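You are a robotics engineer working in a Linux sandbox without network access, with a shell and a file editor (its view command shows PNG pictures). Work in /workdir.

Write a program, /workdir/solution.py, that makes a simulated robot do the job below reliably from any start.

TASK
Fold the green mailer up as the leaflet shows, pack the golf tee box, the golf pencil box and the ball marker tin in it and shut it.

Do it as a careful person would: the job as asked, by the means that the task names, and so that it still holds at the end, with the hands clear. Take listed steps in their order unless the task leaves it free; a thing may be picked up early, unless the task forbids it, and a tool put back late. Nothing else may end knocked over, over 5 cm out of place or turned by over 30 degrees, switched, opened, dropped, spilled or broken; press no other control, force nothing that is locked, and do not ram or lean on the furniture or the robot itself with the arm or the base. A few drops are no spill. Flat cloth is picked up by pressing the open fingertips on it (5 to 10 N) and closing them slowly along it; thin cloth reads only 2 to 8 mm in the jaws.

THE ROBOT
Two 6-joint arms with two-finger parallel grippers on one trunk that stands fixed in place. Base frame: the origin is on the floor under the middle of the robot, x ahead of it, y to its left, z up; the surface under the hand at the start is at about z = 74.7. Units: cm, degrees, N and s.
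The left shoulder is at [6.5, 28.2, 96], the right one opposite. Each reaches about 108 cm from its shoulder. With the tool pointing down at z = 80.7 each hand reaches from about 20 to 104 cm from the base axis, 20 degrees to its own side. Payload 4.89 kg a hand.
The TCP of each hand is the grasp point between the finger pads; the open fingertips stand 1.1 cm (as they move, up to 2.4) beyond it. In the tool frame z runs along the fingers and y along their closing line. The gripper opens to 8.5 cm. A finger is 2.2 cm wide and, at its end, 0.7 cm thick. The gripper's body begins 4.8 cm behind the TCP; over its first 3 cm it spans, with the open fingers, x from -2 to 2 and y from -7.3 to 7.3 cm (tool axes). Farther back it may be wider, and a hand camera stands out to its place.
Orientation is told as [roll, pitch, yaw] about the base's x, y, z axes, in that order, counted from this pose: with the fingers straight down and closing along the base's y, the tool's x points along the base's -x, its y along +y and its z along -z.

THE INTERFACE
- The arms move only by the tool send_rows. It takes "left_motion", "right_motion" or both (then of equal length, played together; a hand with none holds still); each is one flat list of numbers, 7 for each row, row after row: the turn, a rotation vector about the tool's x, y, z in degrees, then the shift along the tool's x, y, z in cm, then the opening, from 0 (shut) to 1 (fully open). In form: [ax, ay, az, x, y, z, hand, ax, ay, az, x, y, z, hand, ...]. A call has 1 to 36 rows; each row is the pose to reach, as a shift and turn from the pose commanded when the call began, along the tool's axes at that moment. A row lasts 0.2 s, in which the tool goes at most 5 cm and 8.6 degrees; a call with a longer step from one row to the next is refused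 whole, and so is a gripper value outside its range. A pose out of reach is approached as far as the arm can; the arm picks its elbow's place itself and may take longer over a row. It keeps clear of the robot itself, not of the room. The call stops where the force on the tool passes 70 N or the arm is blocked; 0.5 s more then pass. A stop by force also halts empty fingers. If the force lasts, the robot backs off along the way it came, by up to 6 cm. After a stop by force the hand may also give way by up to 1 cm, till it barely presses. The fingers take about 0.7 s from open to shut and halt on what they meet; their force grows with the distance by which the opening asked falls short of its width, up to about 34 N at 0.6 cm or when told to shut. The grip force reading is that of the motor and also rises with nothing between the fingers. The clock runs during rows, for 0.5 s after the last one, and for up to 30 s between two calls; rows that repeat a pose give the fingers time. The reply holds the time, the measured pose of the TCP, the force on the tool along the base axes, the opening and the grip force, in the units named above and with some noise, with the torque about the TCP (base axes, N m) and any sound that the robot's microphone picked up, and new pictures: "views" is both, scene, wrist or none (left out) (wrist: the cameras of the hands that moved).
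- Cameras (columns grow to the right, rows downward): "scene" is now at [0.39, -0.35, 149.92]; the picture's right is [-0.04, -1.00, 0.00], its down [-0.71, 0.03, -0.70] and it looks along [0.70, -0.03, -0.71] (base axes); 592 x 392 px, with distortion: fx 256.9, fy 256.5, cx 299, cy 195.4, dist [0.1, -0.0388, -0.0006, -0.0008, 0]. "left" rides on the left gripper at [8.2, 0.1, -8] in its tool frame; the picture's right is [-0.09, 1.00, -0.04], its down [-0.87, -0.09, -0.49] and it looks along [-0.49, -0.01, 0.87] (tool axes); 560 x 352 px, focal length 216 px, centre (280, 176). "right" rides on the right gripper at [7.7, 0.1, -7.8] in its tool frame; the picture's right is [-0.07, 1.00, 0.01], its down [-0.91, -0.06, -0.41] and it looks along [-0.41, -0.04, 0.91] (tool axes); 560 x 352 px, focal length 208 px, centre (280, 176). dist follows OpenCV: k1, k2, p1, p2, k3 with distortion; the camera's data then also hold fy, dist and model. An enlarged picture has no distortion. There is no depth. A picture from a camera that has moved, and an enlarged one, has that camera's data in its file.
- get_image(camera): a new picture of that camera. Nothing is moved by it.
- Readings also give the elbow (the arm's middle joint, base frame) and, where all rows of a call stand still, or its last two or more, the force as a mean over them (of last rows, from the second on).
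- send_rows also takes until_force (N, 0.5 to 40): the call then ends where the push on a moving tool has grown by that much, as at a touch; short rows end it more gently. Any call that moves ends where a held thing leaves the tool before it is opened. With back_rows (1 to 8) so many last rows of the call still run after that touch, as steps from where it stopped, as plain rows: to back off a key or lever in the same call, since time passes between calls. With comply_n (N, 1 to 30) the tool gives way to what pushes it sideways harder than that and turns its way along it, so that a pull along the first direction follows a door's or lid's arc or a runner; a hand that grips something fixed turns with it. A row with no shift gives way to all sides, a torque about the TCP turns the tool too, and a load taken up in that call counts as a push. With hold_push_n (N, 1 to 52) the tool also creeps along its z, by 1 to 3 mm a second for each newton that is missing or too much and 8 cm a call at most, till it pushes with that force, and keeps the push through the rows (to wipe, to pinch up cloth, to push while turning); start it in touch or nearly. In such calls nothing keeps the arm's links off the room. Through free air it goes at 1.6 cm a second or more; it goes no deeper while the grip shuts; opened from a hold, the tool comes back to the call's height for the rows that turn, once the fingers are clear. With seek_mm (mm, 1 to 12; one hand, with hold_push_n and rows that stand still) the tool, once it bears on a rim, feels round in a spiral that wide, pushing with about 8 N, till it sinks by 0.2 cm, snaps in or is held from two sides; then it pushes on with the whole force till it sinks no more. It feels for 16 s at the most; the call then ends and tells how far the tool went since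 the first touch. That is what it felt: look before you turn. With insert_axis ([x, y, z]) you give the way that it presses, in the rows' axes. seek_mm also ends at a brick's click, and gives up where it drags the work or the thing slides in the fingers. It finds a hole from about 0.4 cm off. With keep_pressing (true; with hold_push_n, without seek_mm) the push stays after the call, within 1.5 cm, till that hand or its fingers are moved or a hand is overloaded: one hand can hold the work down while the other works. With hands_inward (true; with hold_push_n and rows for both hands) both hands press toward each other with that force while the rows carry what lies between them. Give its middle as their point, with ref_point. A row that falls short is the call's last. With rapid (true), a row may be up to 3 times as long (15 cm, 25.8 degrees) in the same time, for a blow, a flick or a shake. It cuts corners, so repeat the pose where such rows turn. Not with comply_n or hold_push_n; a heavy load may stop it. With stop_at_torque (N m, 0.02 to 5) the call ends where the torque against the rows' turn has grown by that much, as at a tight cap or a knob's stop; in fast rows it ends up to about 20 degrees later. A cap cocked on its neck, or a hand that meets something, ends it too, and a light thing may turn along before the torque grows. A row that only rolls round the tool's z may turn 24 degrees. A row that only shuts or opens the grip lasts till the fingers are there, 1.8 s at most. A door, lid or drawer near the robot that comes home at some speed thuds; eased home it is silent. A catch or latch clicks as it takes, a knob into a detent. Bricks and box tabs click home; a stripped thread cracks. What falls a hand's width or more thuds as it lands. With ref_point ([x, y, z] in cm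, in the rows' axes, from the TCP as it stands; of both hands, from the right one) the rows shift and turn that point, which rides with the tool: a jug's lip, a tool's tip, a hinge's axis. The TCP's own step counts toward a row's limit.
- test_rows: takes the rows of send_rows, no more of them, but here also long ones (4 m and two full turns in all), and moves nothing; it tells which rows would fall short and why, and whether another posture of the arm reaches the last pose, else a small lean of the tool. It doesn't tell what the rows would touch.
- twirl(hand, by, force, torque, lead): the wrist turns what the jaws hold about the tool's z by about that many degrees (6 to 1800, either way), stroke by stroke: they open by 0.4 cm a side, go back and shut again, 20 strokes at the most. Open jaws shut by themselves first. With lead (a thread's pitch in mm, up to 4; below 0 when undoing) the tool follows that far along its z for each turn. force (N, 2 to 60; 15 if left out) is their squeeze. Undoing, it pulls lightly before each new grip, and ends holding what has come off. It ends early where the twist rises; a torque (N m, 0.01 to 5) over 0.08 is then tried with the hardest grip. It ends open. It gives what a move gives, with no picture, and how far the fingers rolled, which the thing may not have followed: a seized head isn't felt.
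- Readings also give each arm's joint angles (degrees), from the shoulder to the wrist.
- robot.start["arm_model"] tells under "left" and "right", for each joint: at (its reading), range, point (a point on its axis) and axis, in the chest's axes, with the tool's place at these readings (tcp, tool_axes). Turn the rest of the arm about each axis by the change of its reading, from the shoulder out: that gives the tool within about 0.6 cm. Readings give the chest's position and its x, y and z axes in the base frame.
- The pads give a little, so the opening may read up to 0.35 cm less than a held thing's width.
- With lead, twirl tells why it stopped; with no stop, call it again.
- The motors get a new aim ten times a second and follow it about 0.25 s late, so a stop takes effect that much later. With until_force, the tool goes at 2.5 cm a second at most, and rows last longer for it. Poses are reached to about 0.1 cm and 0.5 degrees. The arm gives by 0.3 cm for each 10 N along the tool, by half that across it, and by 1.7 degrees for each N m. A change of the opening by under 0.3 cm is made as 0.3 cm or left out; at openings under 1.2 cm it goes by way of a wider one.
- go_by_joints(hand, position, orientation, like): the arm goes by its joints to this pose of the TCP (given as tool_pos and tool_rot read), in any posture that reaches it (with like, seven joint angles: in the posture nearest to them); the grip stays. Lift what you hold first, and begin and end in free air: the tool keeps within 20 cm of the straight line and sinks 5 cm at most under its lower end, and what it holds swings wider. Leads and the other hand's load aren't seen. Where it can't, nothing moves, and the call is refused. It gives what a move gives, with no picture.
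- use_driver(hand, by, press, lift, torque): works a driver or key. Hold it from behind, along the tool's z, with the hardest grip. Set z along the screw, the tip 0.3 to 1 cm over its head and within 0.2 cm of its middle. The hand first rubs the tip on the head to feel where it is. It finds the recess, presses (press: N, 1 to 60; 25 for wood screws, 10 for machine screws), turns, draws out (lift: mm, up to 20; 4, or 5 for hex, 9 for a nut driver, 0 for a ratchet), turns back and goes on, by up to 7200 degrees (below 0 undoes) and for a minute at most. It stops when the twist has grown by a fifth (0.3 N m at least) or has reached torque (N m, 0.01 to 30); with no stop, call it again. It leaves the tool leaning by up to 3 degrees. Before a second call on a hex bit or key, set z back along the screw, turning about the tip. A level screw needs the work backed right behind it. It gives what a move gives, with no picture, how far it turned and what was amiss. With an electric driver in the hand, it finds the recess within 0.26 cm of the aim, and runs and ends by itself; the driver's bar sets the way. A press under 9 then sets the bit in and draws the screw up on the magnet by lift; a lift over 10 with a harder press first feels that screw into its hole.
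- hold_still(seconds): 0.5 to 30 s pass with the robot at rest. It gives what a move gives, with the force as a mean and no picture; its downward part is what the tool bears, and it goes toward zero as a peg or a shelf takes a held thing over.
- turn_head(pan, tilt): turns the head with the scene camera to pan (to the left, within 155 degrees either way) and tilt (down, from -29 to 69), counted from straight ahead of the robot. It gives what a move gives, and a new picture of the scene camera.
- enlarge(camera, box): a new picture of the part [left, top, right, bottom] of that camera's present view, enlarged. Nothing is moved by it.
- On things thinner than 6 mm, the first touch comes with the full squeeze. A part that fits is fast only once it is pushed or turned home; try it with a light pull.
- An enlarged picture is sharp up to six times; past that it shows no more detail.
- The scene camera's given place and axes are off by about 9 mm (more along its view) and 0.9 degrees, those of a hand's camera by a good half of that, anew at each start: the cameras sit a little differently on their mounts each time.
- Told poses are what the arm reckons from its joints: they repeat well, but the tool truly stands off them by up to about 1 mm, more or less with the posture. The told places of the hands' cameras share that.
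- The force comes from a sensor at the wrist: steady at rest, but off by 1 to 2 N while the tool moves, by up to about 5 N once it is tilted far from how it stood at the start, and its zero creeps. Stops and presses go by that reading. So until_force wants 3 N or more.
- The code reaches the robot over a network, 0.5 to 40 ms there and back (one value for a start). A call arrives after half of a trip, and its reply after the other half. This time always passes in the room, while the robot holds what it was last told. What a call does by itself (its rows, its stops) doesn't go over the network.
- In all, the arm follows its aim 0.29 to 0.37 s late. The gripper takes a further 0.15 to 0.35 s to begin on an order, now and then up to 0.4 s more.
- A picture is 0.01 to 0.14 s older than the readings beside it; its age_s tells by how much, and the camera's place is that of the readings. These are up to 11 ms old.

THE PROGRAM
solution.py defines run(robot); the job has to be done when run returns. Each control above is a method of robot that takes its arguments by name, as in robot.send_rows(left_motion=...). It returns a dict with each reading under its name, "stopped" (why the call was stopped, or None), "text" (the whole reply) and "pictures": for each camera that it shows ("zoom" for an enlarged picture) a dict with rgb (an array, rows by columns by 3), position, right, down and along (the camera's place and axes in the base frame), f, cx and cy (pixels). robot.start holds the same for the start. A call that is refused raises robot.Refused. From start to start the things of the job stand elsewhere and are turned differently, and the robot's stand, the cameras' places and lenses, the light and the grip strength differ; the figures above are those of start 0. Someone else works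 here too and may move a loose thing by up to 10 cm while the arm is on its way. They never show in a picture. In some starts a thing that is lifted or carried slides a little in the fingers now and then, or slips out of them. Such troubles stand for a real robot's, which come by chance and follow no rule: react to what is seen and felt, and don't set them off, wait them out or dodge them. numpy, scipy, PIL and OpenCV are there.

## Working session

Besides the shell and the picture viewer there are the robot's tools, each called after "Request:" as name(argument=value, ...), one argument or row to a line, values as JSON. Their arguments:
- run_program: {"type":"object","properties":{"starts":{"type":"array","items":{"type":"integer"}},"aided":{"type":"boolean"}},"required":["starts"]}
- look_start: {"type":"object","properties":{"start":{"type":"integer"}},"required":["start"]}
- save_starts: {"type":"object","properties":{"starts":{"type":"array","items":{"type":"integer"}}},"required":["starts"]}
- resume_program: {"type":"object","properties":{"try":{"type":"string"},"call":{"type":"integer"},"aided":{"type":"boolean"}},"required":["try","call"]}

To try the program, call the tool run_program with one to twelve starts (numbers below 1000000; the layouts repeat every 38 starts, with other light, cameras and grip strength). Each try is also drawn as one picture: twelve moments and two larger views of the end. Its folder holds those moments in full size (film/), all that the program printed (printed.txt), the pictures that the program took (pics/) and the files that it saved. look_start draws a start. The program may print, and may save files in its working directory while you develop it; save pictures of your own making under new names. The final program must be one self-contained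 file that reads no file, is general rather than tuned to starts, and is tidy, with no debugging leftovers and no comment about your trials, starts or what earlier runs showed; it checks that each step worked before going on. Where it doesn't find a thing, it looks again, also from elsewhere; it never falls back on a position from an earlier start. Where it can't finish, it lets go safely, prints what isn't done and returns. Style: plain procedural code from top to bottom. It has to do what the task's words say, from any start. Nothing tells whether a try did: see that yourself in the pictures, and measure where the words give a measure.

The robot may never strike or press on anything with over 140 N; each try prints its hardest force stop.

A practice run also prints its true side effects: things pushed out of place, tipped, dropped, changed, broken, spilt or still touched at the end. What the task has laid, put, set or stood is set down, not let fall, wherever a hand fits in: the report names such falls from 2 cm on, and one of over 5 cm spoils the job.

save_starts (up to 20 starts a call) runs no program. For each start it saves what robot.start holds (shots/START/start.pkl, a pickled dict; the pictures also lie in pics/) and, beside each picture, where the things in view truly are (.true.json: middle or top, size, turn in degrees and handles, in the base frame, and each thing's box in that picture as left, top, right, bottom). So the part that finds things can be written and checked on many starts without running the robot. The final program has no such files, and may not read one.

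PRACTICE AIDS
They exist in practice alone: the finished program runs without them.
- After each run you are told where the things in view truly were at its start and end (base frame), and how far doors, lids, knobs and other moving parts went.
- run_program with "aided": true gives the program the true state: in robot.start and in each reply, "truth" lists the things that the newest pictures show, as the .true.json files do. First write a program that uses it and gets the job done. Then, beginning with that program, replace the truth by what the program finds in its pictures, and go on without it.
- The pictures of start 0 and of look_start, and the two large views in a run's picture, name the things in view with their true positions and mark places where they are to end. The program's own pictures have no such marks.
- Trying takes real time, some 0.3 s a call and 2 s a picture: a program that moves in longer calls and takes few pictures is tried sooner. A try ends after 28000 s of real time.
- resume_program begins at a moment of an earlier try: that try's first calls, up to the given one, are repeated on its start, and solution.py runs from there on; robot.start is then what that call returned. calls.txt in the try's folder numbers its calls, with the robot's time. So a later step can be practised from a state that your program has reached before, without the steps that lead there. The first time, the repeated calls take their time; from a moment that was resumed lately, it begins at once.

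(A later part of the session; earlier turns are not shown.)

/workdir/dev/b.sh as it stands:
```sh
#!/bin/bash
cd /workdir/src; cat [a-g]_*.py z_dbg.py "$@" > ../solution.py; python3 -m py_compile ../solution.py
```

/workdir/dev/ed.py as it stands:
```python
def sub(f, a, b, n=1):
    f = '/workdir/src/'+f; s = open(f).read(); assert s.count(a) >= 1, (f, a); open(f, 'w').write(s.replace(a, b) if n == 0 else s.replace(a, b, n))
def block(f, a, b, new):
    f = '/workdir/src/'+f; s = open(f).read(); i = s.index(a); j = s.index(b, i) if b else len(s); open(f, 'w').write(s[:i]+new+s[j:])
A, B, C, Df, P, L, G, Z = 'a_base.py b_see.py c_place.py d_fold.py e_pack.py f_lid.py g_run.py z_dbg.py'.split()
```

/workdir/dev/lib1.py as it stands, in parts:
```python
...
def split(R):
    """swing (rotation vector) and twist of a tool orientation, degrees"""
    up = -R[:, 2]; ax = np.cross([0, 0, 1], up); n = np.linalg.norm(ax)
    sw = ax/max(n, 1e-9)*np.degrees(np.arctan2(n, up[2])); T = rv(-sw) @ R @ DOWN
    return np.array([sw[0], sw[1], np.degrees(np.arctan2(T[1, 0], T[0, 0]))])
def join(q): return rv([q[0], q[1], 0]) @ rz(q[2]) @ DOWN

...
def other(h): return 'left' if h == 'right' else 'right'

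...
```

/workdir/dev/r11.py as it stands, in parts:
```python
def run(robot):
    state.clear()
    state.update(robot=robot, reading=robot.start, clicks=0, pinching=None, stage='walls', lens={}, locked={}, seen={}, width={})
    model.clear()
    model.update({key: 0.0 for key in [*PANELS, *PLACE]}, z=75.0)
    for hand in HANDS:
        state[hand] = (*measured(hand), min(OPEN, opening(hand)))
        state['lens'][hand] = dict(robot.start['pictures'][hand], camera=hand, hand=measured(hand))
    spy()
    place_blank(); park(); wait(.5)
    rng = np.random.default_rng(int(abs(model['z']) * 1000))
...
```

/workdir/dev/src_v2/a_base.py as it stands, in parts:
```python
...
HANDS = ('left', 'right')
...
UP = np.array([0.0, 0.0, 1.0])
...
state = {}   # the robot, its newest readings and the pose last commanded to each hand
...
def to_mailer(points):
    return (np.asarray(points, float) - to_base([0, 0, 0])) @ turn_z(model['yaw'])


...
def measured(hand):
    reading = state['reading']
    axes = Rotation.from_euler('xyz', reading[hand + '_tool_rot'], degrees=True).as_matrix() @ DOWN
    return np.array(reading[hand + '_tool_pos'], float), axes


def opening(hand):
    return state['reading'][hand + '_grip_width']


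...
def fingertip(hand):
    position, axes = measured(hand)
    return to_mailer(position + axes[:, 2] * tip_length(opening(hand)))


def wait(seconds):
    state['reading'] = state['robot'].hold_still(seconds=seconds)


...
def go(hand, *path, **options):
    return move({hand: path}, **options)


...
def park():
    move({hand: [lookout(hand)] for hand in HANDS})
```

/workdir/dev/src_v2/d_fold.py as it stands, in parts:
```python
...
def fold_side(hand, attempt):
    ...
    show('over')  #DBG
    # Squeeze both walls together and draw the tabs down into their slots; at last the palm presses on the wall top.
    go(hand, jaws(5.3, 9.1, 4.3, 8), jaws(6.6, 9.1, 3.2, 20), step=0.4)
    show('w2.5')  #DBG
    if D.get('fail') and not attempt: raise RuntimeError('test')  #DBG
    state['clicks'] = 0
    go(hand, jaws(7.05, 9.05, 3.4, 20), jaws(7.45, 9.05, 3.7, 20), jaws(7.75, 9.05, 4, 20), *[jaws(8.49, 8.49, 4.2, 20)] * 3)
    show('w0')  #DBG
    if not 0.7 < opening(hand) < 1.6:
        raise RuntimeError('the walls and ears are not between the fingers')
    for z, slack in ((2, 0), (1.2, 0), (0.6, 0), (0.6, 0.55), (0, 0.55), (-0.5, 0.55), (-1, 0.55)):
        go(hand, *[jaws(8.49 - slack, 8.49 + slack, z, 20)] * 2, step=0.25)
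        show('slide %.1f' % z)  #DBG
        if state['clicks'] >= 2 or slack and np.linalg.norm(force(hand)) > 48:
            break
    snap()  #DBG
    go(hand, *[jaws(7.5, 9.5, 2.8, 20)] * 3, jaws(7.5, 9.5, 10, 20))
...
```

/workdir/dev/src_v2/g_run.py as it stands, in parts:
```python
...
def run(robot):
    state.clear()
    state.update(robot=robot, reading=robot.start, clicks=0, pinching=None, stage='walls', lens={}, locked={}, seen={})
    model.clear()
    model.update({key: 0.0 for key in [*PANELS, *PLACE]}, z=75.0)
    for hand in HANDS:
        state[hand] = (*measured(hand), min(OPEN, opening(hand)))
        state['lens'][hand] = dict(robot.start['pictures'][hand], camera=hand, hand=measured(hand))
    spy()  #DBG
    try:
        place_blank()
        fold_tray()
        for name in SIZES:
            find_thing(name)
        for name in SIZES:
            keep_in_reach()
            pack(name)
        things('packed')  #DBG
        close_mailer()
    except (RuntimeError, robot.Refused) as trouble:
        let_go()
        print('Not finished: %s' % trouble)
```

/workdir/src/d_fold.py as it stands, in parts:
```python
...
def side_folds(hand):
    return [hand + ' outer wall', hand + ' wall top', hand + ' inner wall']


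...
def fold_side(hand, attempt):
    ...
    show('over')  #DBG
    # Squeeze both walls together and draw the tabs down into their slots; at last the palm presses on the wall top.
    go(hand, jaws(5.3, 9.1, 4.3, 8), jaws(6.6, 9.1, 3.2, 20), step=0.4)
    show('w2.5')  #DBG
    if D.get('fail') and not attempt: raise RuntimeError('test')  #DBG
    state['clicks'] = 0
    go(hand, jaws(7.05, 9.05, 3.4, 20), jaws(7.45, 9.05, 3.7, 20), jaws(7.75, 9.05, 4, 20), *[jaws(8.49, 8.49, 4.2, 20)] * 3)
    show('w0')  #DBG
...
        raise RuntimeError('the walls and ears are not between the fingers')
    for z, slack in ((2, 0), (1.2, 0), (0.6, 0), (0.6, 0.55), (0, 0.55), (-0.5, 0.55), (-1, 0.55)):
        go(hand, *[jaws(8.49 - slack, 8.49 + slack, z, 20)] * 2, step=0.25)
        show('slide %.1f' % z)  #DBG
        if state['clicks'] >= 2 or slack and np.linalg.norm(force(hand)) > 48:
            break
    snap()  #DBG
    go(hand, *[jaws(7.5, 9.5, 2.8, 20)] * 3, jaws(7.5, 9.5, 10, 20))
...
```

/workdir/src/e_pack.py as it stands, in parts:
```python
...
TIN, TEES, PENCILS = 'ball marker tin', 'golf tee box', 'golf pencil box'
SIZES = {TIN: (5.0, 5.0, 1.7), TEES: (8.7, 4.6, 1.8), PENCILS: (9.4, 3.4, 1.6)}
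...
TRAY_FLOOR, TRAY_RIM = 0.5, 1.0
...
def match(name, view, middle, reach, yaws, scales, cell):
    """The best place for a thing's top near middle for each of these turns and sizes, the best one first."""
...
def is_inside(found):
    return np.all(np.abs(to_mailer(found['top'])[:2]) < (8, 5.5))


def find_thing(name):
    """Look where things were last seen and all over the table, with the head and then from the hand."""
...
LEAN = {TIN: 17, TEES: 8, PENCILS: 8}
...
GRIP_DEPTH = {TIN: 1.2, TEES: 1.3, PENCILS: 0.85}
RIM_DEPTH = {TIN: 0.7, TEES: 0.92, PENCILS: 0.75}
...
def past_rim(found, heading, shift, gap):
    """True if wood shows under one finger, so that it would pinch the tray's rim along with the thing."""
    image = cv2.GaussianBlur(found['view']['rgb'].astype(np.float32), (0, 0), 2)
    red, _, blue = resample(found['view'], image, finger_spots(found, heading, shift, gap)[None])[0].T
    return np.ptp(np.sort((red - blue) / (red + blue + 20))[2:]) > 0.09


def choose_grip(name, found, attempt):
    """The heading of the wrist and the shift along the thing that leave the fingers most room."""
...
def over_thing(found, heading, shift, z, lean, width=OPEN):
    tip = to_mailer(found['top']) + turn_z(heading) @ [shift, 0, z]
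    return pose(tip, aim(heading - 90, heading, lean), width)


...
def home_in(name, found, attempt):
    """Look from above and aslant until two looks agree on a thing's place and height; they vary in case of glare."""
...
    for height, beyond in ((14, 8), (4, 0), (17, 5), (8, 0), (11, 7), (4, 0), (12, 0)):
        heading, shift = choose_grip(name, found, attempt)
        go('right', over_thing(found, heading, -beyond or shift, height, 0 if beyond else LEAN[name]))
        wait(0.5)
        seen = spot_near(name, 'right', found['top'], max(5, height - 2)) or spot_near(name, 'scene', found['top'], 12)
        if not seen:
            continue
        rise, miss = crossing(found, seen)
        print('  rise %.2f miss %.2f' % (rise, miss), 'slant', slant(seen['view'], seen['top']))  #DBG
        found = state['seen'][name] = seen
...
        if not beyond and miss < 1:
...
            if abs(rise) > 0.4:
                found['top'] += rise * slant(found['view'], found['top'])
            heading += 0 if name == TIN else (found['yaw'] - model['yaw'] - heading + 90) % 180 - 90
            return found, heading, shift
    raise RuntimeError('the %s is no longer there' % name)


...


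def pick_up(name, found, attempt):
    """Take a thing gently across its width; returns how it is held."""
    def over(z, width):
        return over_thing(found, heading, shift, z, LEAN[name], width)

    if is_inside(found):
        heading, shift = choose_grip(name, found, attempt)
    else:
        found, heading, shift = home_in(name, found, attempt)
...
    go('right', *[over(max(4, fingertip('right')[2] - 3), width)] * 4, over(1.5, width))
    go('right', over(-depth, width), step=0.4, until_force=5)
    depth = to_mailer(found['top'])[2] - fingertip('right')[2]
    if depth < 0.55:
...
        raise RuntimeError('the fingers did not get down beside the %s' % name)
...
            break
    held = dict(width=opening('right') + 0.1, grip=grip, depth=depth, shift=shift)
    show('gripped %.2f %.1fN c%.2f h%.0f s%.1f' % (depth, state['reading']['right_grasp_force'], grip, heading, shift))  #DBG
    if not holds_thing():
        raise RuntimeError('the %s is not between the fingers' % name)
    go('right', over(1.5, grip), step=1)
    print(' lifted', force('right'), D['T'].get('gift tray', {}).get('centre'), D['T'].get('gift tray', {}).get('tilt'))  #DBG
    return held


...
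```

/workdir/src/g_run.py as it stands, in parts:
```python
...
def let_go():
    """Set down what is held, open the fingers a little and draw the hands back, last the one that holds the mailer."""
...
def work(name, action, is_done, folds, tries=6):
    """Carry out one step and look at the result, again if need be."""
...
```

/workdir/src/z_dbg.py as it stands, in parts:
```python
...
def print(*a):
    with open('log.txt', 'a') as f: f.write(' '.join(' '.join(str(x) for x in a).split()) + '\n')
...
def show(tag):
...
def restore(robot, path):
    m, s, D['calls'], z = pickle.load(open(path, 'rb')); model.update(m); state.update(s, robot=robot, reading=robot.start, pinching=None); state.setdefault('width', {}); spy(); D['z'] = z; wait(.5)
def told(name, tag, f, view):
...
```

Request:
resume_program(
  try="068_start9",
  call=124,
  aided=true,
)

```text
start 9: the program ran to its end; ended at 225 s after 16 calls; force stops 0; side effects: gift tees is still touched; picture: runs/073_start9/film.png
truly, at the start (base frame, cm): green mailer middle [38.0, 20.6, 74.5], turned -105.0 degrees; golf tee box middle [53.9, -13.8, 75.6], turned -68.0 degrees; green mailer inside top [38.4, 20.5, 74.6], turned -105.0 degrees; golf pencil box middle [44.9, -14.6, 75.5], turned -138.0 degrees; ball marker tin middle [34.6, -20.0, 75.5], turned -8.0 degrees; gift tray middle [43.7, -16.1, 74.8], turned 105.0 degrees; green mailer left back ear middle [49.7, 28.8, 74.5], turned to 0.0 degrees (shut 90.0, open 0.0); green mailer back wall middle [47.0, 18.1, 74.5], turned to -0.0 degrees (shut 90.0, open 0.0); green mailer left lid wing middle [58.5, 25.8, 74.5], turned to 0.0 degrees (shut 90.0, open 0.0); green mailer lid middle [55.8, 15.7, 74.5], turned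 to -0.0 degrees (shut 90.0, open 0.0); green mailer left outer wall middle [41.3, 32.6, 74.5], turned to -0.0 degrees (shut 90.0, open 0.0); green mailer left wall top middle [42.3, 36.5, 74.5], turned to 0.0 degrees (shut 90.0, open 0.0); green mailer left inner wall middle [43.4, 40.2, 74.5], turned to 0.0 degrees (shut 90.0, open 0.0); green mailer right lid wing middle [53.0, 5.7, 74.5], turned to 0.0 degrees (shut 90.0, open 0.0); green mailer tuck flap middle [64.2, 13.4, 74.5], turned to -0.0 degrees (shut 90.0, open 0.0); green mailer right back ear middle [43.9, 7.5, 74.5], turned to 0.0 degrees (shut 90.0, open 0.0)
truly, at the end (base frame, cm): green mailer middle [42.5, 21.7, 74.5], turned -78.0 degrees; golf tee box middle [53.5, -14.0, 75.6], turned -69.0 degrees; green mailer inside top [42.9, 21.8, 74.6], turned -78.0 degrees; golf pencil box middle [44.7, -13.8, 75.5], turned -143.0 degrees; ball marker tin middle [40.2, 26.8, 75.4], turned 0.0 degrees; gift tray middle [43.7, -16.1, 74.8], turned 105.0 degrees; green mailer right inner wall middle [46.9, 1.8, 74.6], turned to 0.4 degrees (shut 90.0, open 0.0); green mailer right wall top middle [46.1, 5.6, 74.5], turned to 0.4 degrees (shut 90.0, open 0.0); green mailer right outer wall middle [45.2, 9.5, 74.5], turned to 0.2 degrees (shut 90.0, open 0.0); green mailer left inner wall middle [38.1, 41.7, 74.5], turned to 0.0 degrees (shut 90.0, open 0.0); green mailer right back ear middle [53.8, 12.9, 74.5], turned to 1.1 degrees (shut 90.0, open 0.0); green mailer left wall top middle [39.0, 37.8, 74.5], turned to 0.1 degrees (shut 90.0, open 0.0); green mailer left outer wall middle [39.8, 33.9, 74.5], turned to 0.0 degrees (shut 90.0, open 0.0); green mailer right front ear middle [35.9, 9.0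, 74.5], turned to 0.1 degrees (shut 90.0, open 0.0); green mailer left back ear middle [49.1, 34.4, 74.5], turned to 0.1 degrees (shut 90.0, open 0.0); green mailer left front ear middle [31.2, 30.5, 74.5], turned to 0.1 degrees (shut 90.0, open 0.0)
truly, parts that move: green mailer left back ear turns from 90 (shut) to 0 (open) degrees: 0 at the start, 0 to 0.1 on the way, 0.1 at the end; green mailer back wall turns from 90 (shut) to 0 (open) degrees: -0 at the start, -0 to -0 on the way, -0 at the end; green mailer left lid wing turns from 90 (shut) to 0 (open) degrees: 0 at the start, 0 to 0 on the way, 0 at the end; green mailer lid turns from 90 (shut) to 0 (open) degrees: -0 at the start, -0 to -0 on the way, -0 at the end; green mailer left outer wall turns from 90 (shut) to 0 (open) degrees: -0 at the start, -0 to -0 on the way, 0 at the end; green mailer left wall top turns from 90 (shut) to 0 (open) degrees: 0 at the start, 0 to 0.1 on the way, 0.1 at the end; green mailer left inner wall turns from 90 (shut) to 0 (open) degrees: 0 at the start, 0 to 0 on the way, 0 at the end; green mailer right lid wing turns from 90 (shut) to 0 (open) degrees: 0 at the start, 0 to 0 on the way, 0 at the end
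```

Request:
resume_program(
  try="068_start9",
  call=253,
  aided=true,
)

```text
start 9: the program ran to its end; ended at 475 s after 16 calls; force stops 0; side effects: gift tees broken; gift pencils is still touched; picture: runs/074_start9/film.png
truly, at the start (base frame, cm): green mailer middle [38.0, 20.6, 74.5], turned -105.0 degrees; golf tee box middle [53.9, -13.8, 75.6], turned -68.0 degrees; green mailer inside top [38.4, 20.5, 74.6], turned -105.0 degrees; golf pencil box middle [44.9, -14.6, 75.5], turned -138.0 degrees; ball marker tin middle [34.6, -20.0, 75.5], turned -8.0 degrees; gift tray middle [43.7, -16.1, 74.8], turned 105.0 degrees; green mailer left back ear middle [49.7, 28.8, 74.5], turned to 0.0 degrees (shut 90.0, open 0.0); green mailer back wall middle [47.0, 18.1, 74.5], turned to -0.0 degrees (shut 90.0, open 0.0); green mailer left lid wing middle [58.5, 25.8, 74.5], turned to 0.0 degrees (shut 90.0, open 0.0); green mailer lid middle [55.8, 15.7, 74.5], turned to -0.0 degrees (shut 90.0, open 0.0); green mailer left outer wall middle [41.3, 32.6, 74.5], turned to -0.0 degrees (shut 90.0, open 0.0); green mailer left wall top middle [42.3, 36.5, 74.5], turned to 0.0 degrees (shut 90.0, open 0.0); green mailer left inner wall middle [43.4, 40.2, 74.5], turned to 0.0 degrees (shut 90.0, open 0.0); green mailer right lid wing middle [53.0, 5.7, 74.5], turned to 0.0 degrees (shut 90.0, open 0.0); green mailer tuck flap middle [64.2, 13.4, 74.5], turned to -0.0 degrees (shut 90.0, open 0.0); green mailer right back ear middle [43.9, 7.5, 74.5], turned to 0.0 degrees (shut 90.0, open 0.0)
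truly, at the end (base frame, cm): green mailer middle [42.5, 21.7, 74.5], turned -78.0 degrees; golf tee box middle [42.7, 21.8, 75.5], turned -168.0 degrees; green mailer inside top [42.9, 21.8, 74.6], turned -78.0 degrees; golf pencil box middle [43.9, -13.8, 75.5], turned -144.0 degrees; ball marker tin middle [40.2, 26.8, 75.4], turned 0.0 degrees; gift tray middle [43.7, -16.1, 74.8], turned 105.0 degrees; green mailer right inner wall middle [46.9, 1.8, 74.6], turned to 0.4 degrees (shut 90.0, open 0.0); green mailer right wall top middle [46.1, 5.6, 74.5], turned to 0.4 degrees (shut 90.0, open 0.0); green mailer right outer wall middle [45.2, 9.5, 74.5], turned to 0.2 degrees (shut 90.0, open 0.0); green mailer right front ear middle [35.9, 9.0, 74.5], turned to 0.1 degrees (shut 90.0, open 0.0); green mailer left inner wall middle [38.1, 41.7, 74.5], turned to 0.0 degrees (shut 90.0, open 0.0); green mailer left wall top middle [39.0, 37.8, 74.5], turned to 0.1 degrees (shut 90.0, open 0.0); green mailer left outer wall middle [39.8, 33.9, 74.5], turned to 0.0 degrees (shut 90.0, open 0.0); green mailer right back ear middle [53.8, 12.9, 74.5], turned to 1.1 degrees (shut 90.0, open 0.0); green mailer left back ear middle [49.1, 34.4, 74.5], turned to 0.1 degrees (shut 90.0, open 0.0); green mailer left front ear middle [31.2, 30.5, 74.5], turned to 0.1 degrees (shut 90.0, open 0.0)
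truly, parts that move: green mailer left back ear turns from 90 (shut) to 0 (open) degrees: 0 at the start, 0 to 0.1 on the way, 0.1 at the end; green mailer back wall turns from 90 (shut) to 0 (open) degrees: -0 at the start, -0 to -0 on the way, 0 at the end; green mailer left lid wing turns from 90 (shut) to 0 (open) degrees: 0 at the start, 0 to 0 on the way, -0 at the end; green mailer lid turns from 90 (shut) to 0 (open) degrees: -0 at the start, -0 to 0.1 on the way, 0.1 at the end; green mailer left outer wall turns from 90 (shut) to 0 (open) degrees: -0 at the start, -0 to -0 on the way, 0 at the end; green mailer left wall top turns from 90 (shut) to 0 (open) degrees: 0 at the start, 0 to 0.1 on the way, 0.1 at the end; green mailer left inner wall turns from 90 (shut) to 0 (open) degrees: 0 at the start, 0 to 0 on the way, 0 at the end; green mailer right lid wing turns from 90 (shut) to 0 (open) degrees: 0 at the start, 0 to 0 on the way, 0 at the end
```

```bash
cd /workdir && for d in $(ls -d runs/*_start9 | tail -2); do echo $d; cut -c1-200 $d/log.txt | tr '\n' ';'; echo; done; python3 - <<'E'
import glob,re
import numpy as np
for f in sorted(glob.glob('/workdir/runs/06[78]*/log.txt')):
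    L=open(f).read().split('\n'); out=[]; last=prev=None
    for l in L:
        m=re.match(r'right #\d+ [\d.]+ at .* LW ([\d.]+),([\d.]+) err \[(.*?)\] \S+ true \[([\d.]+), ([\d.]+)\] age \d+(.*)',l)
        if m: prev,last=last,(float(m[1]),float(m[4]),float(m[3].split()[2]),m[6])
        m=re.match(r'rise (\S+)',l)
        if m: rise=m[1]
        if l.startswith('gripped') and last[1]>7: out.append('%.1f:%.1f/%.1f dz%.1f/%s%s'%(last[1],prev[0],last[0],last[2],rise,last[3].replace(' tilt ',' t')))
    print(f.split('/')[3],' | '.join(out))
E
```

```text
runs/073_start9
4.19 4.49 11.4;4.23 4.49 9.2;4.27 4.52 8.3;4.29 4.49 10.3;4.04 4.49 16.0;3.99 4.44 18.9;3.94 4.44 19.0;3.89 4.44 23.2;3.84 4.44 23.6;3.79 4.35 24.6;4.19 4.4 8.3;3.69 4.32 22.7;4.19 4.4 4.9;3.59 4.23 22.5;4.19 4.32 1.9;3.49 4.17 24.4;
runs/074_start9
3.03 3.37 10.7;3.07 3.37 8.2;3.11 3.37 8.4;3.13 3.37 8.1;2.88 3.32 18.9;2.83 3.32 19.6;2.78 3.32 22.9;2.73 3.32 23.9;2.68 3.32 24.1;2.63 3.32 27.4;3.03 3.32 10.5;2.53 3.25 32.3;3.03 3.28 8.3;2.43 3.16 36.1;3.03 3.2 5.7;2.33 3.08 37.7;
067_start24123 9.1:9.0/9.2 dz0.0/0.13 | 9.5:9.4/9.6 dz0.0/0.07
068_start0 8.5:8.5/8.7 dz-0.0/0.02 | 8.5:8.7/9.0 dz2.4/0.58 t17 | 8.5:9.2/9.6 dz1.7/1.54 | 8.5:9.2/9.6 dz1.7/1.46 | 8.5:9.2/9.6 dz1.7/1.45 | 9.6:9.6/9.8 dz0.1/0.15 | 9.6:9.8/10.4 dz0.7/0.47 t3 | 9.6:9.6/9.8 dz0.1/0.14 | 9.6:9.8/10.4 dz0.8/0.48 t4 | 9.6:9.8/10.4 dz0.8/0.47 t4
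068_start31 9.1:9.0/9.2 dz0.0/0.05 | 9.1:9.4/8.0 dz1.9/0.96 t11 | 9.1:9.6/9.6 dz1.7/1.56 | 9.1:9.6/9.6 dz1.7/1.27 | 9.1:9.6/9.6 dz1.7/1.31 | 9.5:9.6/9.6 dz0.0/0.10 | 9.5:9.6/8.5 dz0.7/1.28 t4 | 9.5:9.6/8.5 dz0.7/1.30 t4 | 9.5:9.6/10.4 dz0.7/0.38 t4 | 9.5:9.6/9.2 dz0.6/0.28 t4 | 9.5:9.6/10.4 dz0.6/0.41 t3 | 9.5:9.6/10.4 dz0.6/0.38 t4
068_start37 9.3:9.4/9.2 dz-0.1/0.03 | 9.3:9.6/9.6 dz1.4/1.45 | 9.3:9.6/9.6 dz1.8/0.63 t25 | 9.3:9.4/9.6 dz1.5/0.53 t20 | 9.3:9.6/9.6 dz1.6/0.52 t21
068_start6 8.1:8.0/8.0 dz-0.1/-0.03 | 8.1:8.0/7.8 dz2.1/1.27 t16 | 8.1:8.7/9.4 dz1.6/1.55 | 8.1:8.0/7.8 dz2.0/1.20 t16 | 8.1:8.0/7.8 dz2.1/1.26 t16 | 9.2:9.2/9.2 dz0.0/0.08 | 9.2:9.2/10.2 dz0.7/0.41 t5 | 9.2:9.2/9.2 dz0.0/0.05 | 9.2:9.2/9.9 dz0.7/0.36 t4 | 9.2:9.2/9.4 dz0.0/0.11
068_start9 8.5:8.5/8.5 dz0.1/0.12 | 8.5:9.2/9.6 dz1.6/1.56 | 8.5:9.2/9.6 dz1.6/1.63 | 8.5:8.5/7.8 dz2.2/1.29 t15 | 8.5:8.7/7.8 dz1.9/1.09 t13 | 9.4:9.4/9.4 dz-0.0/-0.03 | 9.4:9.4/9.4 dz-0.0/-0.02 | 9.4:9.4/9.4 dz-0.0/0.04 | 9.4:9.4/9.9 dz0.6/0.33 t5 | 9.4:9.2/9.8 dz-0.0/-0.10 t3
```

```bash
cd /workdir/dev && python3 - <<'E'
exec(open('ed.py').read())
sub(P, '''    for height, beyond in ((14, 8),''', '''    lengths = [found['length']]
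    for height, beyond in ((14, 8),''')
sub(P, '''        found = state['seen'][name] = seen
        if not beyond and miss < 1:
''', '''        found = state['seen'][name] = seen
        lengths.append(found['length'])
        if not beyond and miss < 1:
            state['width'].setdefault(name, SIZES[name][1] * np.median(lengths) / SIZES[name][0])
''')
block(P, 'def pick_up(', "    show('gripped", '''def drag_clear(name, found):
    """Draw a thing a little away from its nearest neighbour with the shut fingertips on its top."""
    away = min((found['top'] - other['top'] for key, other in state['seen'].items() if key != name), key=np.linalg.norm)
    away = 1.6 * away * [1, 1, 0] / np.linalg.norm(away)
    go('right', *[over_thing(found, 270, 0, z, 0, 0) for z in (4, 4, 4, 4, 1.5)])
    go('right', over_thing(found, 270, 0, -0.8, 0, 0), step=0.3, until_force=4)
    position, axes = measured('right')
    go('right', *[(position + step, axes, 0) for step in (-0.15 * UP, away - 0.15 * UP, away + 2 * UP)], step=0.3)


def pick_up(name, found, attempt):
    """Take a thing gently across its width; returns how it is held."""
    def over(z, width):
        return over_thing(found, heading, shift, z, LEAN[name], width)

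    if is_inside(found):
        heading, shift = choose_grip(name, found, attempt)
    else:
        found, heading, shift = home_in(name, found, attempt)
    depth = GRIP_DEPTH[name] + 0.25 * (attempt > 1)
    if past_rim(found, heading, shift, 1.3):
        depth = min(depth, RIM_DEPTH[name] + max(0, to_mailer(found['top'])[2] - TRAY_FLOOR - SIZES[name][2]))
    size = state['width'].setdefault(name, found['width'])
    width = max(size, SIZES[name][1]) + 1.2
    go('right', *[over(max(4, fingertip('right')[2] - 3), width)] * 4, over(1.5, width))
    go('right', over(-depth, width), step=0.4, until_force=5)
    depth = to_mailer(found['top'])[2] - fingertip('right')[2]
    if depth < 0.55:
        if attempt and not is_inside(found):
            go('right', over(4, width))
            drag_clear(name, found)
        raise RuntimeError('the fingers did not get down beside the %s' % name)
    # The tin takes a firm grip. The cartons bear little, so the jaws close to just under their width.
    for grip in [3.8] if name == TIN else [size - 0.42, size - 0.67]:
        go('right', *[over(-depth, size + 0.4)] * 3, *[over(-depth, grip)] * 3)
        if opening('right') > grip + 0.25:
            break
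    held = dict(width=opening('right') + 0.1, grip=grip, depth=depth, shift=shift)
''')
sub(G, "lens={}, locked={}, seen={})", "lens={}, locked={}, seen={}, width={})")
sub(Z, "reading=robot.start, pinching=None)", "reading=robot.start, pinching=None); state.setdefault('width', {})")
sub(Df, "if not 0.7 < opening(hand) < 1.6:", "if not 0.7 < opening(hand) < 2.3:")
s=open('r11.py').read().replace("seen={})","seen={}, width={})"); open('r11.py','w').write(s)
E
cat > r9.py <<'E'
def run(robot):
    restore(robot, '/workdir/runs/068_start37/st025.pkl')
    for hand in HANDS: state[hand] = (*measured(hand), 0)
    for name in (TEES, PENCILS): find_thing(name)
    for attempt in range(1, 5):
        try:
            pick_up(TEES, find_thing(TEES), attempt); break
        except RuntimeError as e:
            print('ERR', e); let_go(); park(); wait(.5)
E
cd .. && dev/b.sh ../dev/r9.py; ls runs/068_start37/st*
```

```text
runs/068_start37/st006.pkl
runs/068_start37/st025.pkl
```

Request:
resume_program(
  try="068_start37",
  call=232,
  aided=true,
)

```text
start 37: the program ran to its end; ended at 449 s after 31 calls; force stops 0; side effects: gift tees is still touched; picture: runs/075_start37/film.png
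truly, at the start (base frame, cm): green mailer middle [76.5, 24.1, 75.6], turned -70.0 degrees; golf tee box middle [68.2, -25.6, 76.7], turned -175.0 degrees; green mailer inside top [76.8, 24.2, 75.7], turned -70.0 degrees; golf pencil box middle [69.1, -15.3, 76.6], turned -156.0 degrees; ball marker tin middle [67.5, -7.4, 76.7], turned 109.0 degrees; green mailer front wall middle [67.7, 21.0, 75.6], turned to 0.0 degrees (shut 90.0, open 0.0); green mailer left front ear middle [64.1, 31.4, 75.6], turned to -0.0 degrees (shut 90.0, open 0.0); green mailer left outer wall middle [72.2, 35.9, 75.6], turned to -0.0 degrees (shut 90.0, open 0.0); green mailer left wall top middle [70.9, 39.6, 75.6], turned to 0.0 degrees (shut 90.0, open 0.0); green mailer right front ear middle [71.6, 10.6, 75.6], turned to -0.0 degrees (shut 90.0, open 0.0); green mailer left inner wall middle [69.6, 43.3, 75.6], turned to 0.0 degrees (shut 90.0, open 0.0); gift tray middle [69.2, -16.6, 76.0], turned 2.0 degrees; green mailer back wall middle [85.2, 27.3, 75.6], turned to -0.0 degrees (shut 90.0, open 0.0); green mailer left back ear middle [81.4, 37.6, 75.6], turned to 0.0 degrees (shut 90.0, open 0.0); green mailer right outer wall middle [80.7, 12.3, 75.6], turned to -0.0 degrees (shut 90.0, open 0.0); green mailer right wall top middle [82.0, 8.6, 75.6], turned to 0.0 degrees (shut 90.0, open 0.0)
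truly, at the end (base frame, cm): green mailer middle [72.0, 23.0, 75.6], turned -86.0 degrees; golf tee box middle [68.7, -22.3, 79.8], turned -156.0 degrees; green mailer inside top [72.4, 23.0, 75.7], turned -86.0 degrees; golf pencil box middle [70.0, -15.9, 76.6], turned -157.0 degrees; ball marker tin middle [70.3, 27.4, 76.6], turned 44.0 degrees; gift tray middle [69.4, -16.6, 76.0], turned 2.0 degrees; green mailer right inner wall middle [73.4, 2.6, 75.6], turned to 0.0 degrees (shut 90.0, open 0.0); green mailer left inner wall middle [70.7, 43.3, 75.6], turned to 0.0 degrees (shut 90.0, open 0.0); green mailer left wall top middle [70.9, 39.4, 75.6], turned to 0.0 degrees (shut 90.0, open 0.0); green mailer left outer wall middle [71.2, 35.5, 75.6], turned to 0.0 degrees (shut 90.0, open 0.0); green mailer right wall top middle [73.1, 6.5, 75.6], turned to 0.0 degrees (shut 90.0, open 0.0); green mailer left back ear middle [80.4, 34.6, 75.6], turned to 0.0 degrees (shut 90.0, open 0.0); green mailer left front ear middle [62.2, 33.4, 75.6], turned to 0.0 degrees (shut 90.0, open 0.0); green mailer right outer wall middle [72.9, 10.5, 75.6], turned to 0.0 degrees (shut 90.0, open 0.0); green mailer right front ear middle [63.6, 11.4, 75.6], turned to 0.0 degrees (shut 90.0, open 0.0); green mailer left lid wing middle [89.7, 34.6, 75.6], turned to 0.0 degrees (shut 90.0, open 0.0)
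truly, parts that move: green mailer front wall turns from 90 (shut) to 0 (open) degrees: 0 at the start, 0 to 0 on the way, 0 at the end; green mailer left front ear turns from 90 (shut) to 0 (open) degrees: -0 at the start, -0 to -0 on the way, 0 at the end; green mailer left outer wall turns from 90 (shut) to 0 (open) degrees: -0 at the start, -0 to -0 on the way, 0 at the end; green mailer left wall top turns from 90 (shut) to 0 (open) degrees: 0 at the start, 0 to 0 on the way, 0 at the end; green mailer right front ear turns from 90 (shut) to 0 (open) degrees: -0 at the start, -0 to -0 on the way, 0 at the end; green mailer left inner wall turns from 90 (shut) to 0 (open) degrees: 0 at the start, 0 to 0 on the way, 0 at the end; green mailer back wall turns from 90 (shut) to 0 (open) degrees: -0 at the start, -0 to -0 on the way, 0 at the end; green mailer left back ear turns from 90 (shut) to 0 (open) degrees: 0 at the start, 0 to 0.1 on the way, 0 at the end
```

```bash
cd /workdir && d=$(ls -d runs/*_start37 | tail -1); echo $d; cut -c1-150 $d/log.txt
cat > dev/r9.py <<'E'
def run(robot):
    restore(robot, '/workdir/runs/066_start24123/st130.pkl')
    for hand in ('right', 'left'):
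        work('lock the %s side' % hand, lambda attempt: fold_side(hand, attempt),
             lambda: hand + ' inner wall' in state['locked'], side_folds(hand))
E
dev/b.sh ../dev/r9.py
```

```text
runs/075_start37
scene #27 0.88 at [43.3 -5.89] 111 LW 9.2,4.6 err [ 0.47 -0.02 -0.1 ] 0 true [9.3, 5.0] age 0
scene #28 0.89 at [38.4 -4.63] 108 LW 8.8,3.2 err [ 0.34 -0.03 -0.1 ] 1 true [8.9, 3.2] age 0
scene #29 0.89 at [43.34 -5.93] 111 LW 9.2,4.6 err [ 0.43 0.03 -0.1 ] 0 true [9.3, 5.0] age 0
right #32 0.88 at [43.5 -5.87] 111 LW 9.2,4.9 err [ 0.26 -0.03 -0.1 ] 0 true [9.3, 5.0] age 0
rise -0.00 miss 0.18 slant [0. 0.01 1. ]
right #35 0.90 at [43.58 -5.97] 111 LW 9.4,4.9 err [ 0.19 0.06 -0.1 ] 0 true [9.3, 5.0] age 0
rise -0.12 miss 0.04 slant [-0.85 -0.37 1. ]
ERR the fingers did not get down beside the golf tee box
scene #46 0.89 at [44.84 -6.36] 111 LW 9.2,4.6 err [ 0.4 -0.05 -0.1 ] 0 true [9.3, 5.0] age 0
right #49 0.88 at [45.03 -6.36] 111 LW 9.2,4.9 err [ 0.21 -0.04 -0.1 ] 0 true [9.3, 5.0] age 0
rise -0.00 miss 0.19 slant [0.01 0.01 1. ]
right #52 0.90 at [45.03 -6.4 ] 111 LW 9.4,4.6 err [ 0.21 -0. -0.1 ] 0 true [9.3, 5.0] age 0
rise -0.03 miss 0.01 slant [-0.85 -0.38 1. ]
gripped 1.54 16.4N c4.47 h291 s2.0 #55 L0.00 F-1,-1,-0 R4.89 F1,-0,-0 M0.1,-0.1,0 t0
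lifted [-0.2 0.01 -1.2 ] [69.4, -16.6, 76.0] 0
```

Request:
resume_program(
  try="066_start24123",
  call=130,
  aided=true,
)

```text
start 24123: the program ran to its end; ended at 473 s after 61 calls; force stops 0; side effects: none; picture: runs/076_start24123/film.png
truly, at the start (base frame, cm): green mailer middle [52.2, 24.6, 74.5], turned -109.0 degrees; golf tee box middle [45.6, -9.2, 75.7], turned 25.0 degrees; green mailer inside top [52.6, 24.4, 74.6], turned -109.0 degrees; golf pencil box middle [45.0, -17.4, 75.6], turned 177.0 degrees; ball marker tin middle [44.9, -24.1, 75.5], turned 101.0 degrees; green mailer left outer wall middle [56.3, 36.4, 74.5], turned to -0.0 degrees (shut 90.0, open 0.0); green mailer back wall middle [61.0, 21.5, 74.5], turned to -0.0 degrees (shut 90.0, open 0.0); green mailer front wall middle [43.4, 27.6, 74.5], turned to 0.0 degrees (shut 90.0, open 0.0); green mailer left back ear middle [64.5, 31.9, 74.5], turned to 0.0 degrees (shut 90.0, open 0.0); green mailer left front ear middle [47.2, 38.0, 74.5], turned to -0.0 degrees (shut 90.0, open 0.0); green mailer left wall top middle [57.6, 40.1, 74.5], turned to 0.0 degrees (shut 90.0, open 0.0); green mailer left inner wall middle [58.9, 43.8, 74.5], turned to 0.0 degrees (shut 90.0, open 0.0); gift tray middle [45.0, -17.4, 74.8], turned 176.0 degrees; green mailer right outer wall middle [48.1, 12.8, 74.5], turned to -0.0 degrees (shut 90.0, open 0.0); green mailer right back ear middle [57.2, 11.1, 74.5], turned to 0.0 degrees (shut 90.0, open 0.0); green mailer right front ear middle [39.9, 17.2, 74.5], turned to -0.0 degrees (shut 90.0, open 0.0)
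truly, at the end (base frame, cm): green mailer middle [64.2, 17.0, 74.5], turned -84.0 degrees; golf tee box middle [45.6, -9.2, 75.7], turned 25.0 degrees; green mailer inside top [64.6, 17.0, 74.6], turned -84.0 degrees; golf pencil box middle [45.0, -17.4, 75.6], turned 177.0 degrees; ball marker tin middle [44.9, -24.1, 75.5], turned 101.0 degrees; green mailer right lid wing middle [71.1, 7.3, 87.2], turned to 0.1 degrees (shut 90.0, open 0.0); green mailer left lid wing middle [68.8, 27.9, 87.2], turned to -0.0 degrees (shut 90.0, open 0.0); green mailer tuck flap middle [70.0, 17.6, 96.0], turned to 0.6 degrees (shut 90.0, open 0.0); green mailer right wall top middle [65.2, 8.5, 81.8], turned to 92.7 degrees (shut 90.0, open 0.0); green mailer left wall top middle [63.3, 25.4, 81.8], turned to 93.5 degrees (shut 90.0, open 0.0); green mailer lid middle [70.0, 17.6, 87.3], turned to 0.6 degrees (shut 90.0, open 0.0); green mailer right outer wall middle [65.2, 8.2, 78.2], turned to 89.6 degrees (shut 90.0, open 0.0); green mailer left outer wall middle [63.2, 25.8, 78.2], turned to 89.6 degrees (shut 90.0, open 0.0); green mailer right inner wall middle [65.1, 8.9, 78.2], turned to 86.8 degrees (shut 90.0, open 0.0); green mailer right front ear middle [62.1, 8.1, 78.0], turned to 89.5 degrees (shut 90.0, open 0.0); green mailer right back ear middle [68.3, 8.9, 78.0], turned to 89.5 degrees (shut 90.0, open 0.0)
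truly, parts that move: green mailer left outer wall turns from 90 (shut) to 0 (open) degrees: -0 at the start, -0.4 to 90 on the way, 89.6 at the end; green mailer back wall turns from 90 (shut) to 0 (open) degrees: -0 at the start, -0 to 151.8 on the way, 89.2 at the end; green mailer front wall turns from 90 (shut) to 0 (open) degrees: 0 at the start, 0 to 141 on the way, 89.9 at the end; green mailer left back ear turns from 90 (shut) to 0 (open) degrees: 0 at the start, -43 to 145 on the way, 89.6 at the end; green mailer left front ear turns from 90 (shut) to 0 (open) degrees: -0 at the start, -12.1 to 150.7 on the way, 89.5 at the end; green mailer left wall top turns from 90 (shut) to 0 (open) degrees: 0 at the start, 0 to 98.8 on the way, 93.5 at the end; green mailer left inner wall turns from 90 (shut) to 0 (open) degrees: 0 at the start, 0 to 110.2 on the way, 85.9 at the end; green mailer right outer wall turns from 90 (shut) to 0 (open) degrees: -0 at the start, -0.1 to 90.3 on the way, 89.6 at the end
```

```bash
cd /workdir && d=$(ls -d runs/*_start24123 | tail -1); echo $d; cut -c1-150 $d/log.txt
```

```text
runs/076_start24123
== lock the right side 0 #131
pinched #134 L0.27 F-0,-1,0 R0.00 F2,2,1 M0.0,0.0,-0 t0 FW=84 BW=83
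nudged #137 L0.27 F-1,-2,0 R0.00 F4,5,0 M0.0,-0.1,-0 t0
roll #141 L0.27 F0,-1,0 R0.00 F3,3,2 M-0.3,-0.1,-0 t16 LWT=3 FW=79 LOW=6
up #144 L0.27 F-1,-0,6 R0.00 F4,3,1 M0.0,0.0,-0 t0 RIW=6 ROW=84 RWT=7
over #147 L0.27 F-0,-1,8 R4.89 F2,0,0 M0.0,0.0,-0 t0 RIW=27
w2.5 #148 L0.32 F0,-0,8 R2.51 F-2,-2,2 M-0.0,0.1,1 t0 RIW=62 RWT=99
w0 #149 L0.32 F2,0,9 R1.43 F-1,-3,-2 M0.2,0.3,1 t3 RIW=102 RWT=72
slide 2.0 #150 L0.27 F4,2,6 R1.35 F3,-4,22 M0.2,0.2,-0 t0 RIW=104 RWT=71
slide 1.2 #151 L0.27 F3,1,6 R0.97 F5,-3,15 M0.1,0.2,-0 t0 RIW=109 RWT=72
>>#152 heard: click, click
slide 0.6 #152 L0.27 F3,1,6 R0.97 F4,-3,21 M0.1,0.2,-0 t0 RIW=100 RWT=80
top clicks 2 #156 L0.27 F1,1,6 R0.00 F1,-4,23 M0.1,0.1,-0 t0
look #164 t417 at 64.2,17.1,-83.8 ag 0.92 err 0.17,-0.09,-0.2 z0.04 RWT=84/93 RIW=95/87
== lock the left side 0 #164
pinched #167 L0.00 F-0,-1,0 R0.27 F1,0,1 M0.2,0.0,-0 t0
roll #170 L0.00 F1,-0,1 R0.27 F2,1,-0 M0.7,-0.0,-0 t11
up #173 L0.00 F-1,-1,1 R0.32 F1,-1,8 M0.2,0.0,-0 t0 LIW=6 LWT=7 LOW=84
over #176 L4.89 F-0,0,1 R0.27 F1,0,7 M0.1,0.0,-0 t0 LIW=28
w2.5 #177 L2.59 F3,-4,1 R0.32 F1,1,7 M0.2,0.0,-0 t0 LIW=62 LWT=99
w0 #178 L0.97 F0,-2,-4 R0.27 F-1,2,9 M-0.1,0.1,-0 t2 LIW=110 LWT=70
>>#179 heard: click, click
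slide 2.0 #179 L0.97 F-1,-6,26 R0.27 F-3,4,6 M0.1,0.1,-0 t0 LIW=99 LWT=81
top clicks 2 #183 L0.00 F0,-5,25 R0.32 F-1,3,6 M0.1,0.1,-0 t0
look #191 t473 at 64.4,17.0,-83.5 ag 0.91 err -0.01,-0.17,-0.5 z0.04 LWT=84/94 RWT=84/93 RIW=95/87
```

```bash
cd /workdir && cat dev/final.sh && dev/final.sh; wc -l solution.py; cp solution.py dev/final_v3.py; rm -rf dev/src_v3; cp -r src dev/src_v3; awk 'length>135{print FILENAME": "FNR": "length}' solution.py
```

```text
#!/bin/bash
cd /workdir/src; cat [a-g]_*.py | grep -v '#DBG$' | python3 -c "
import sys, re
s = sys.stdin.read()
s = re.sub(r'\n+(# -{20,})', r'\n\n\n\1', s)
open('../solution.py', 'w').write(s.rstrip() + '\n')"
python3 -m py_compile ../solution.py; wc ../solution.py
 1476  9058 69239 ../solution.py
1476 solution.py
solution.py: 938: 138
solution.py: 1116: 137
```

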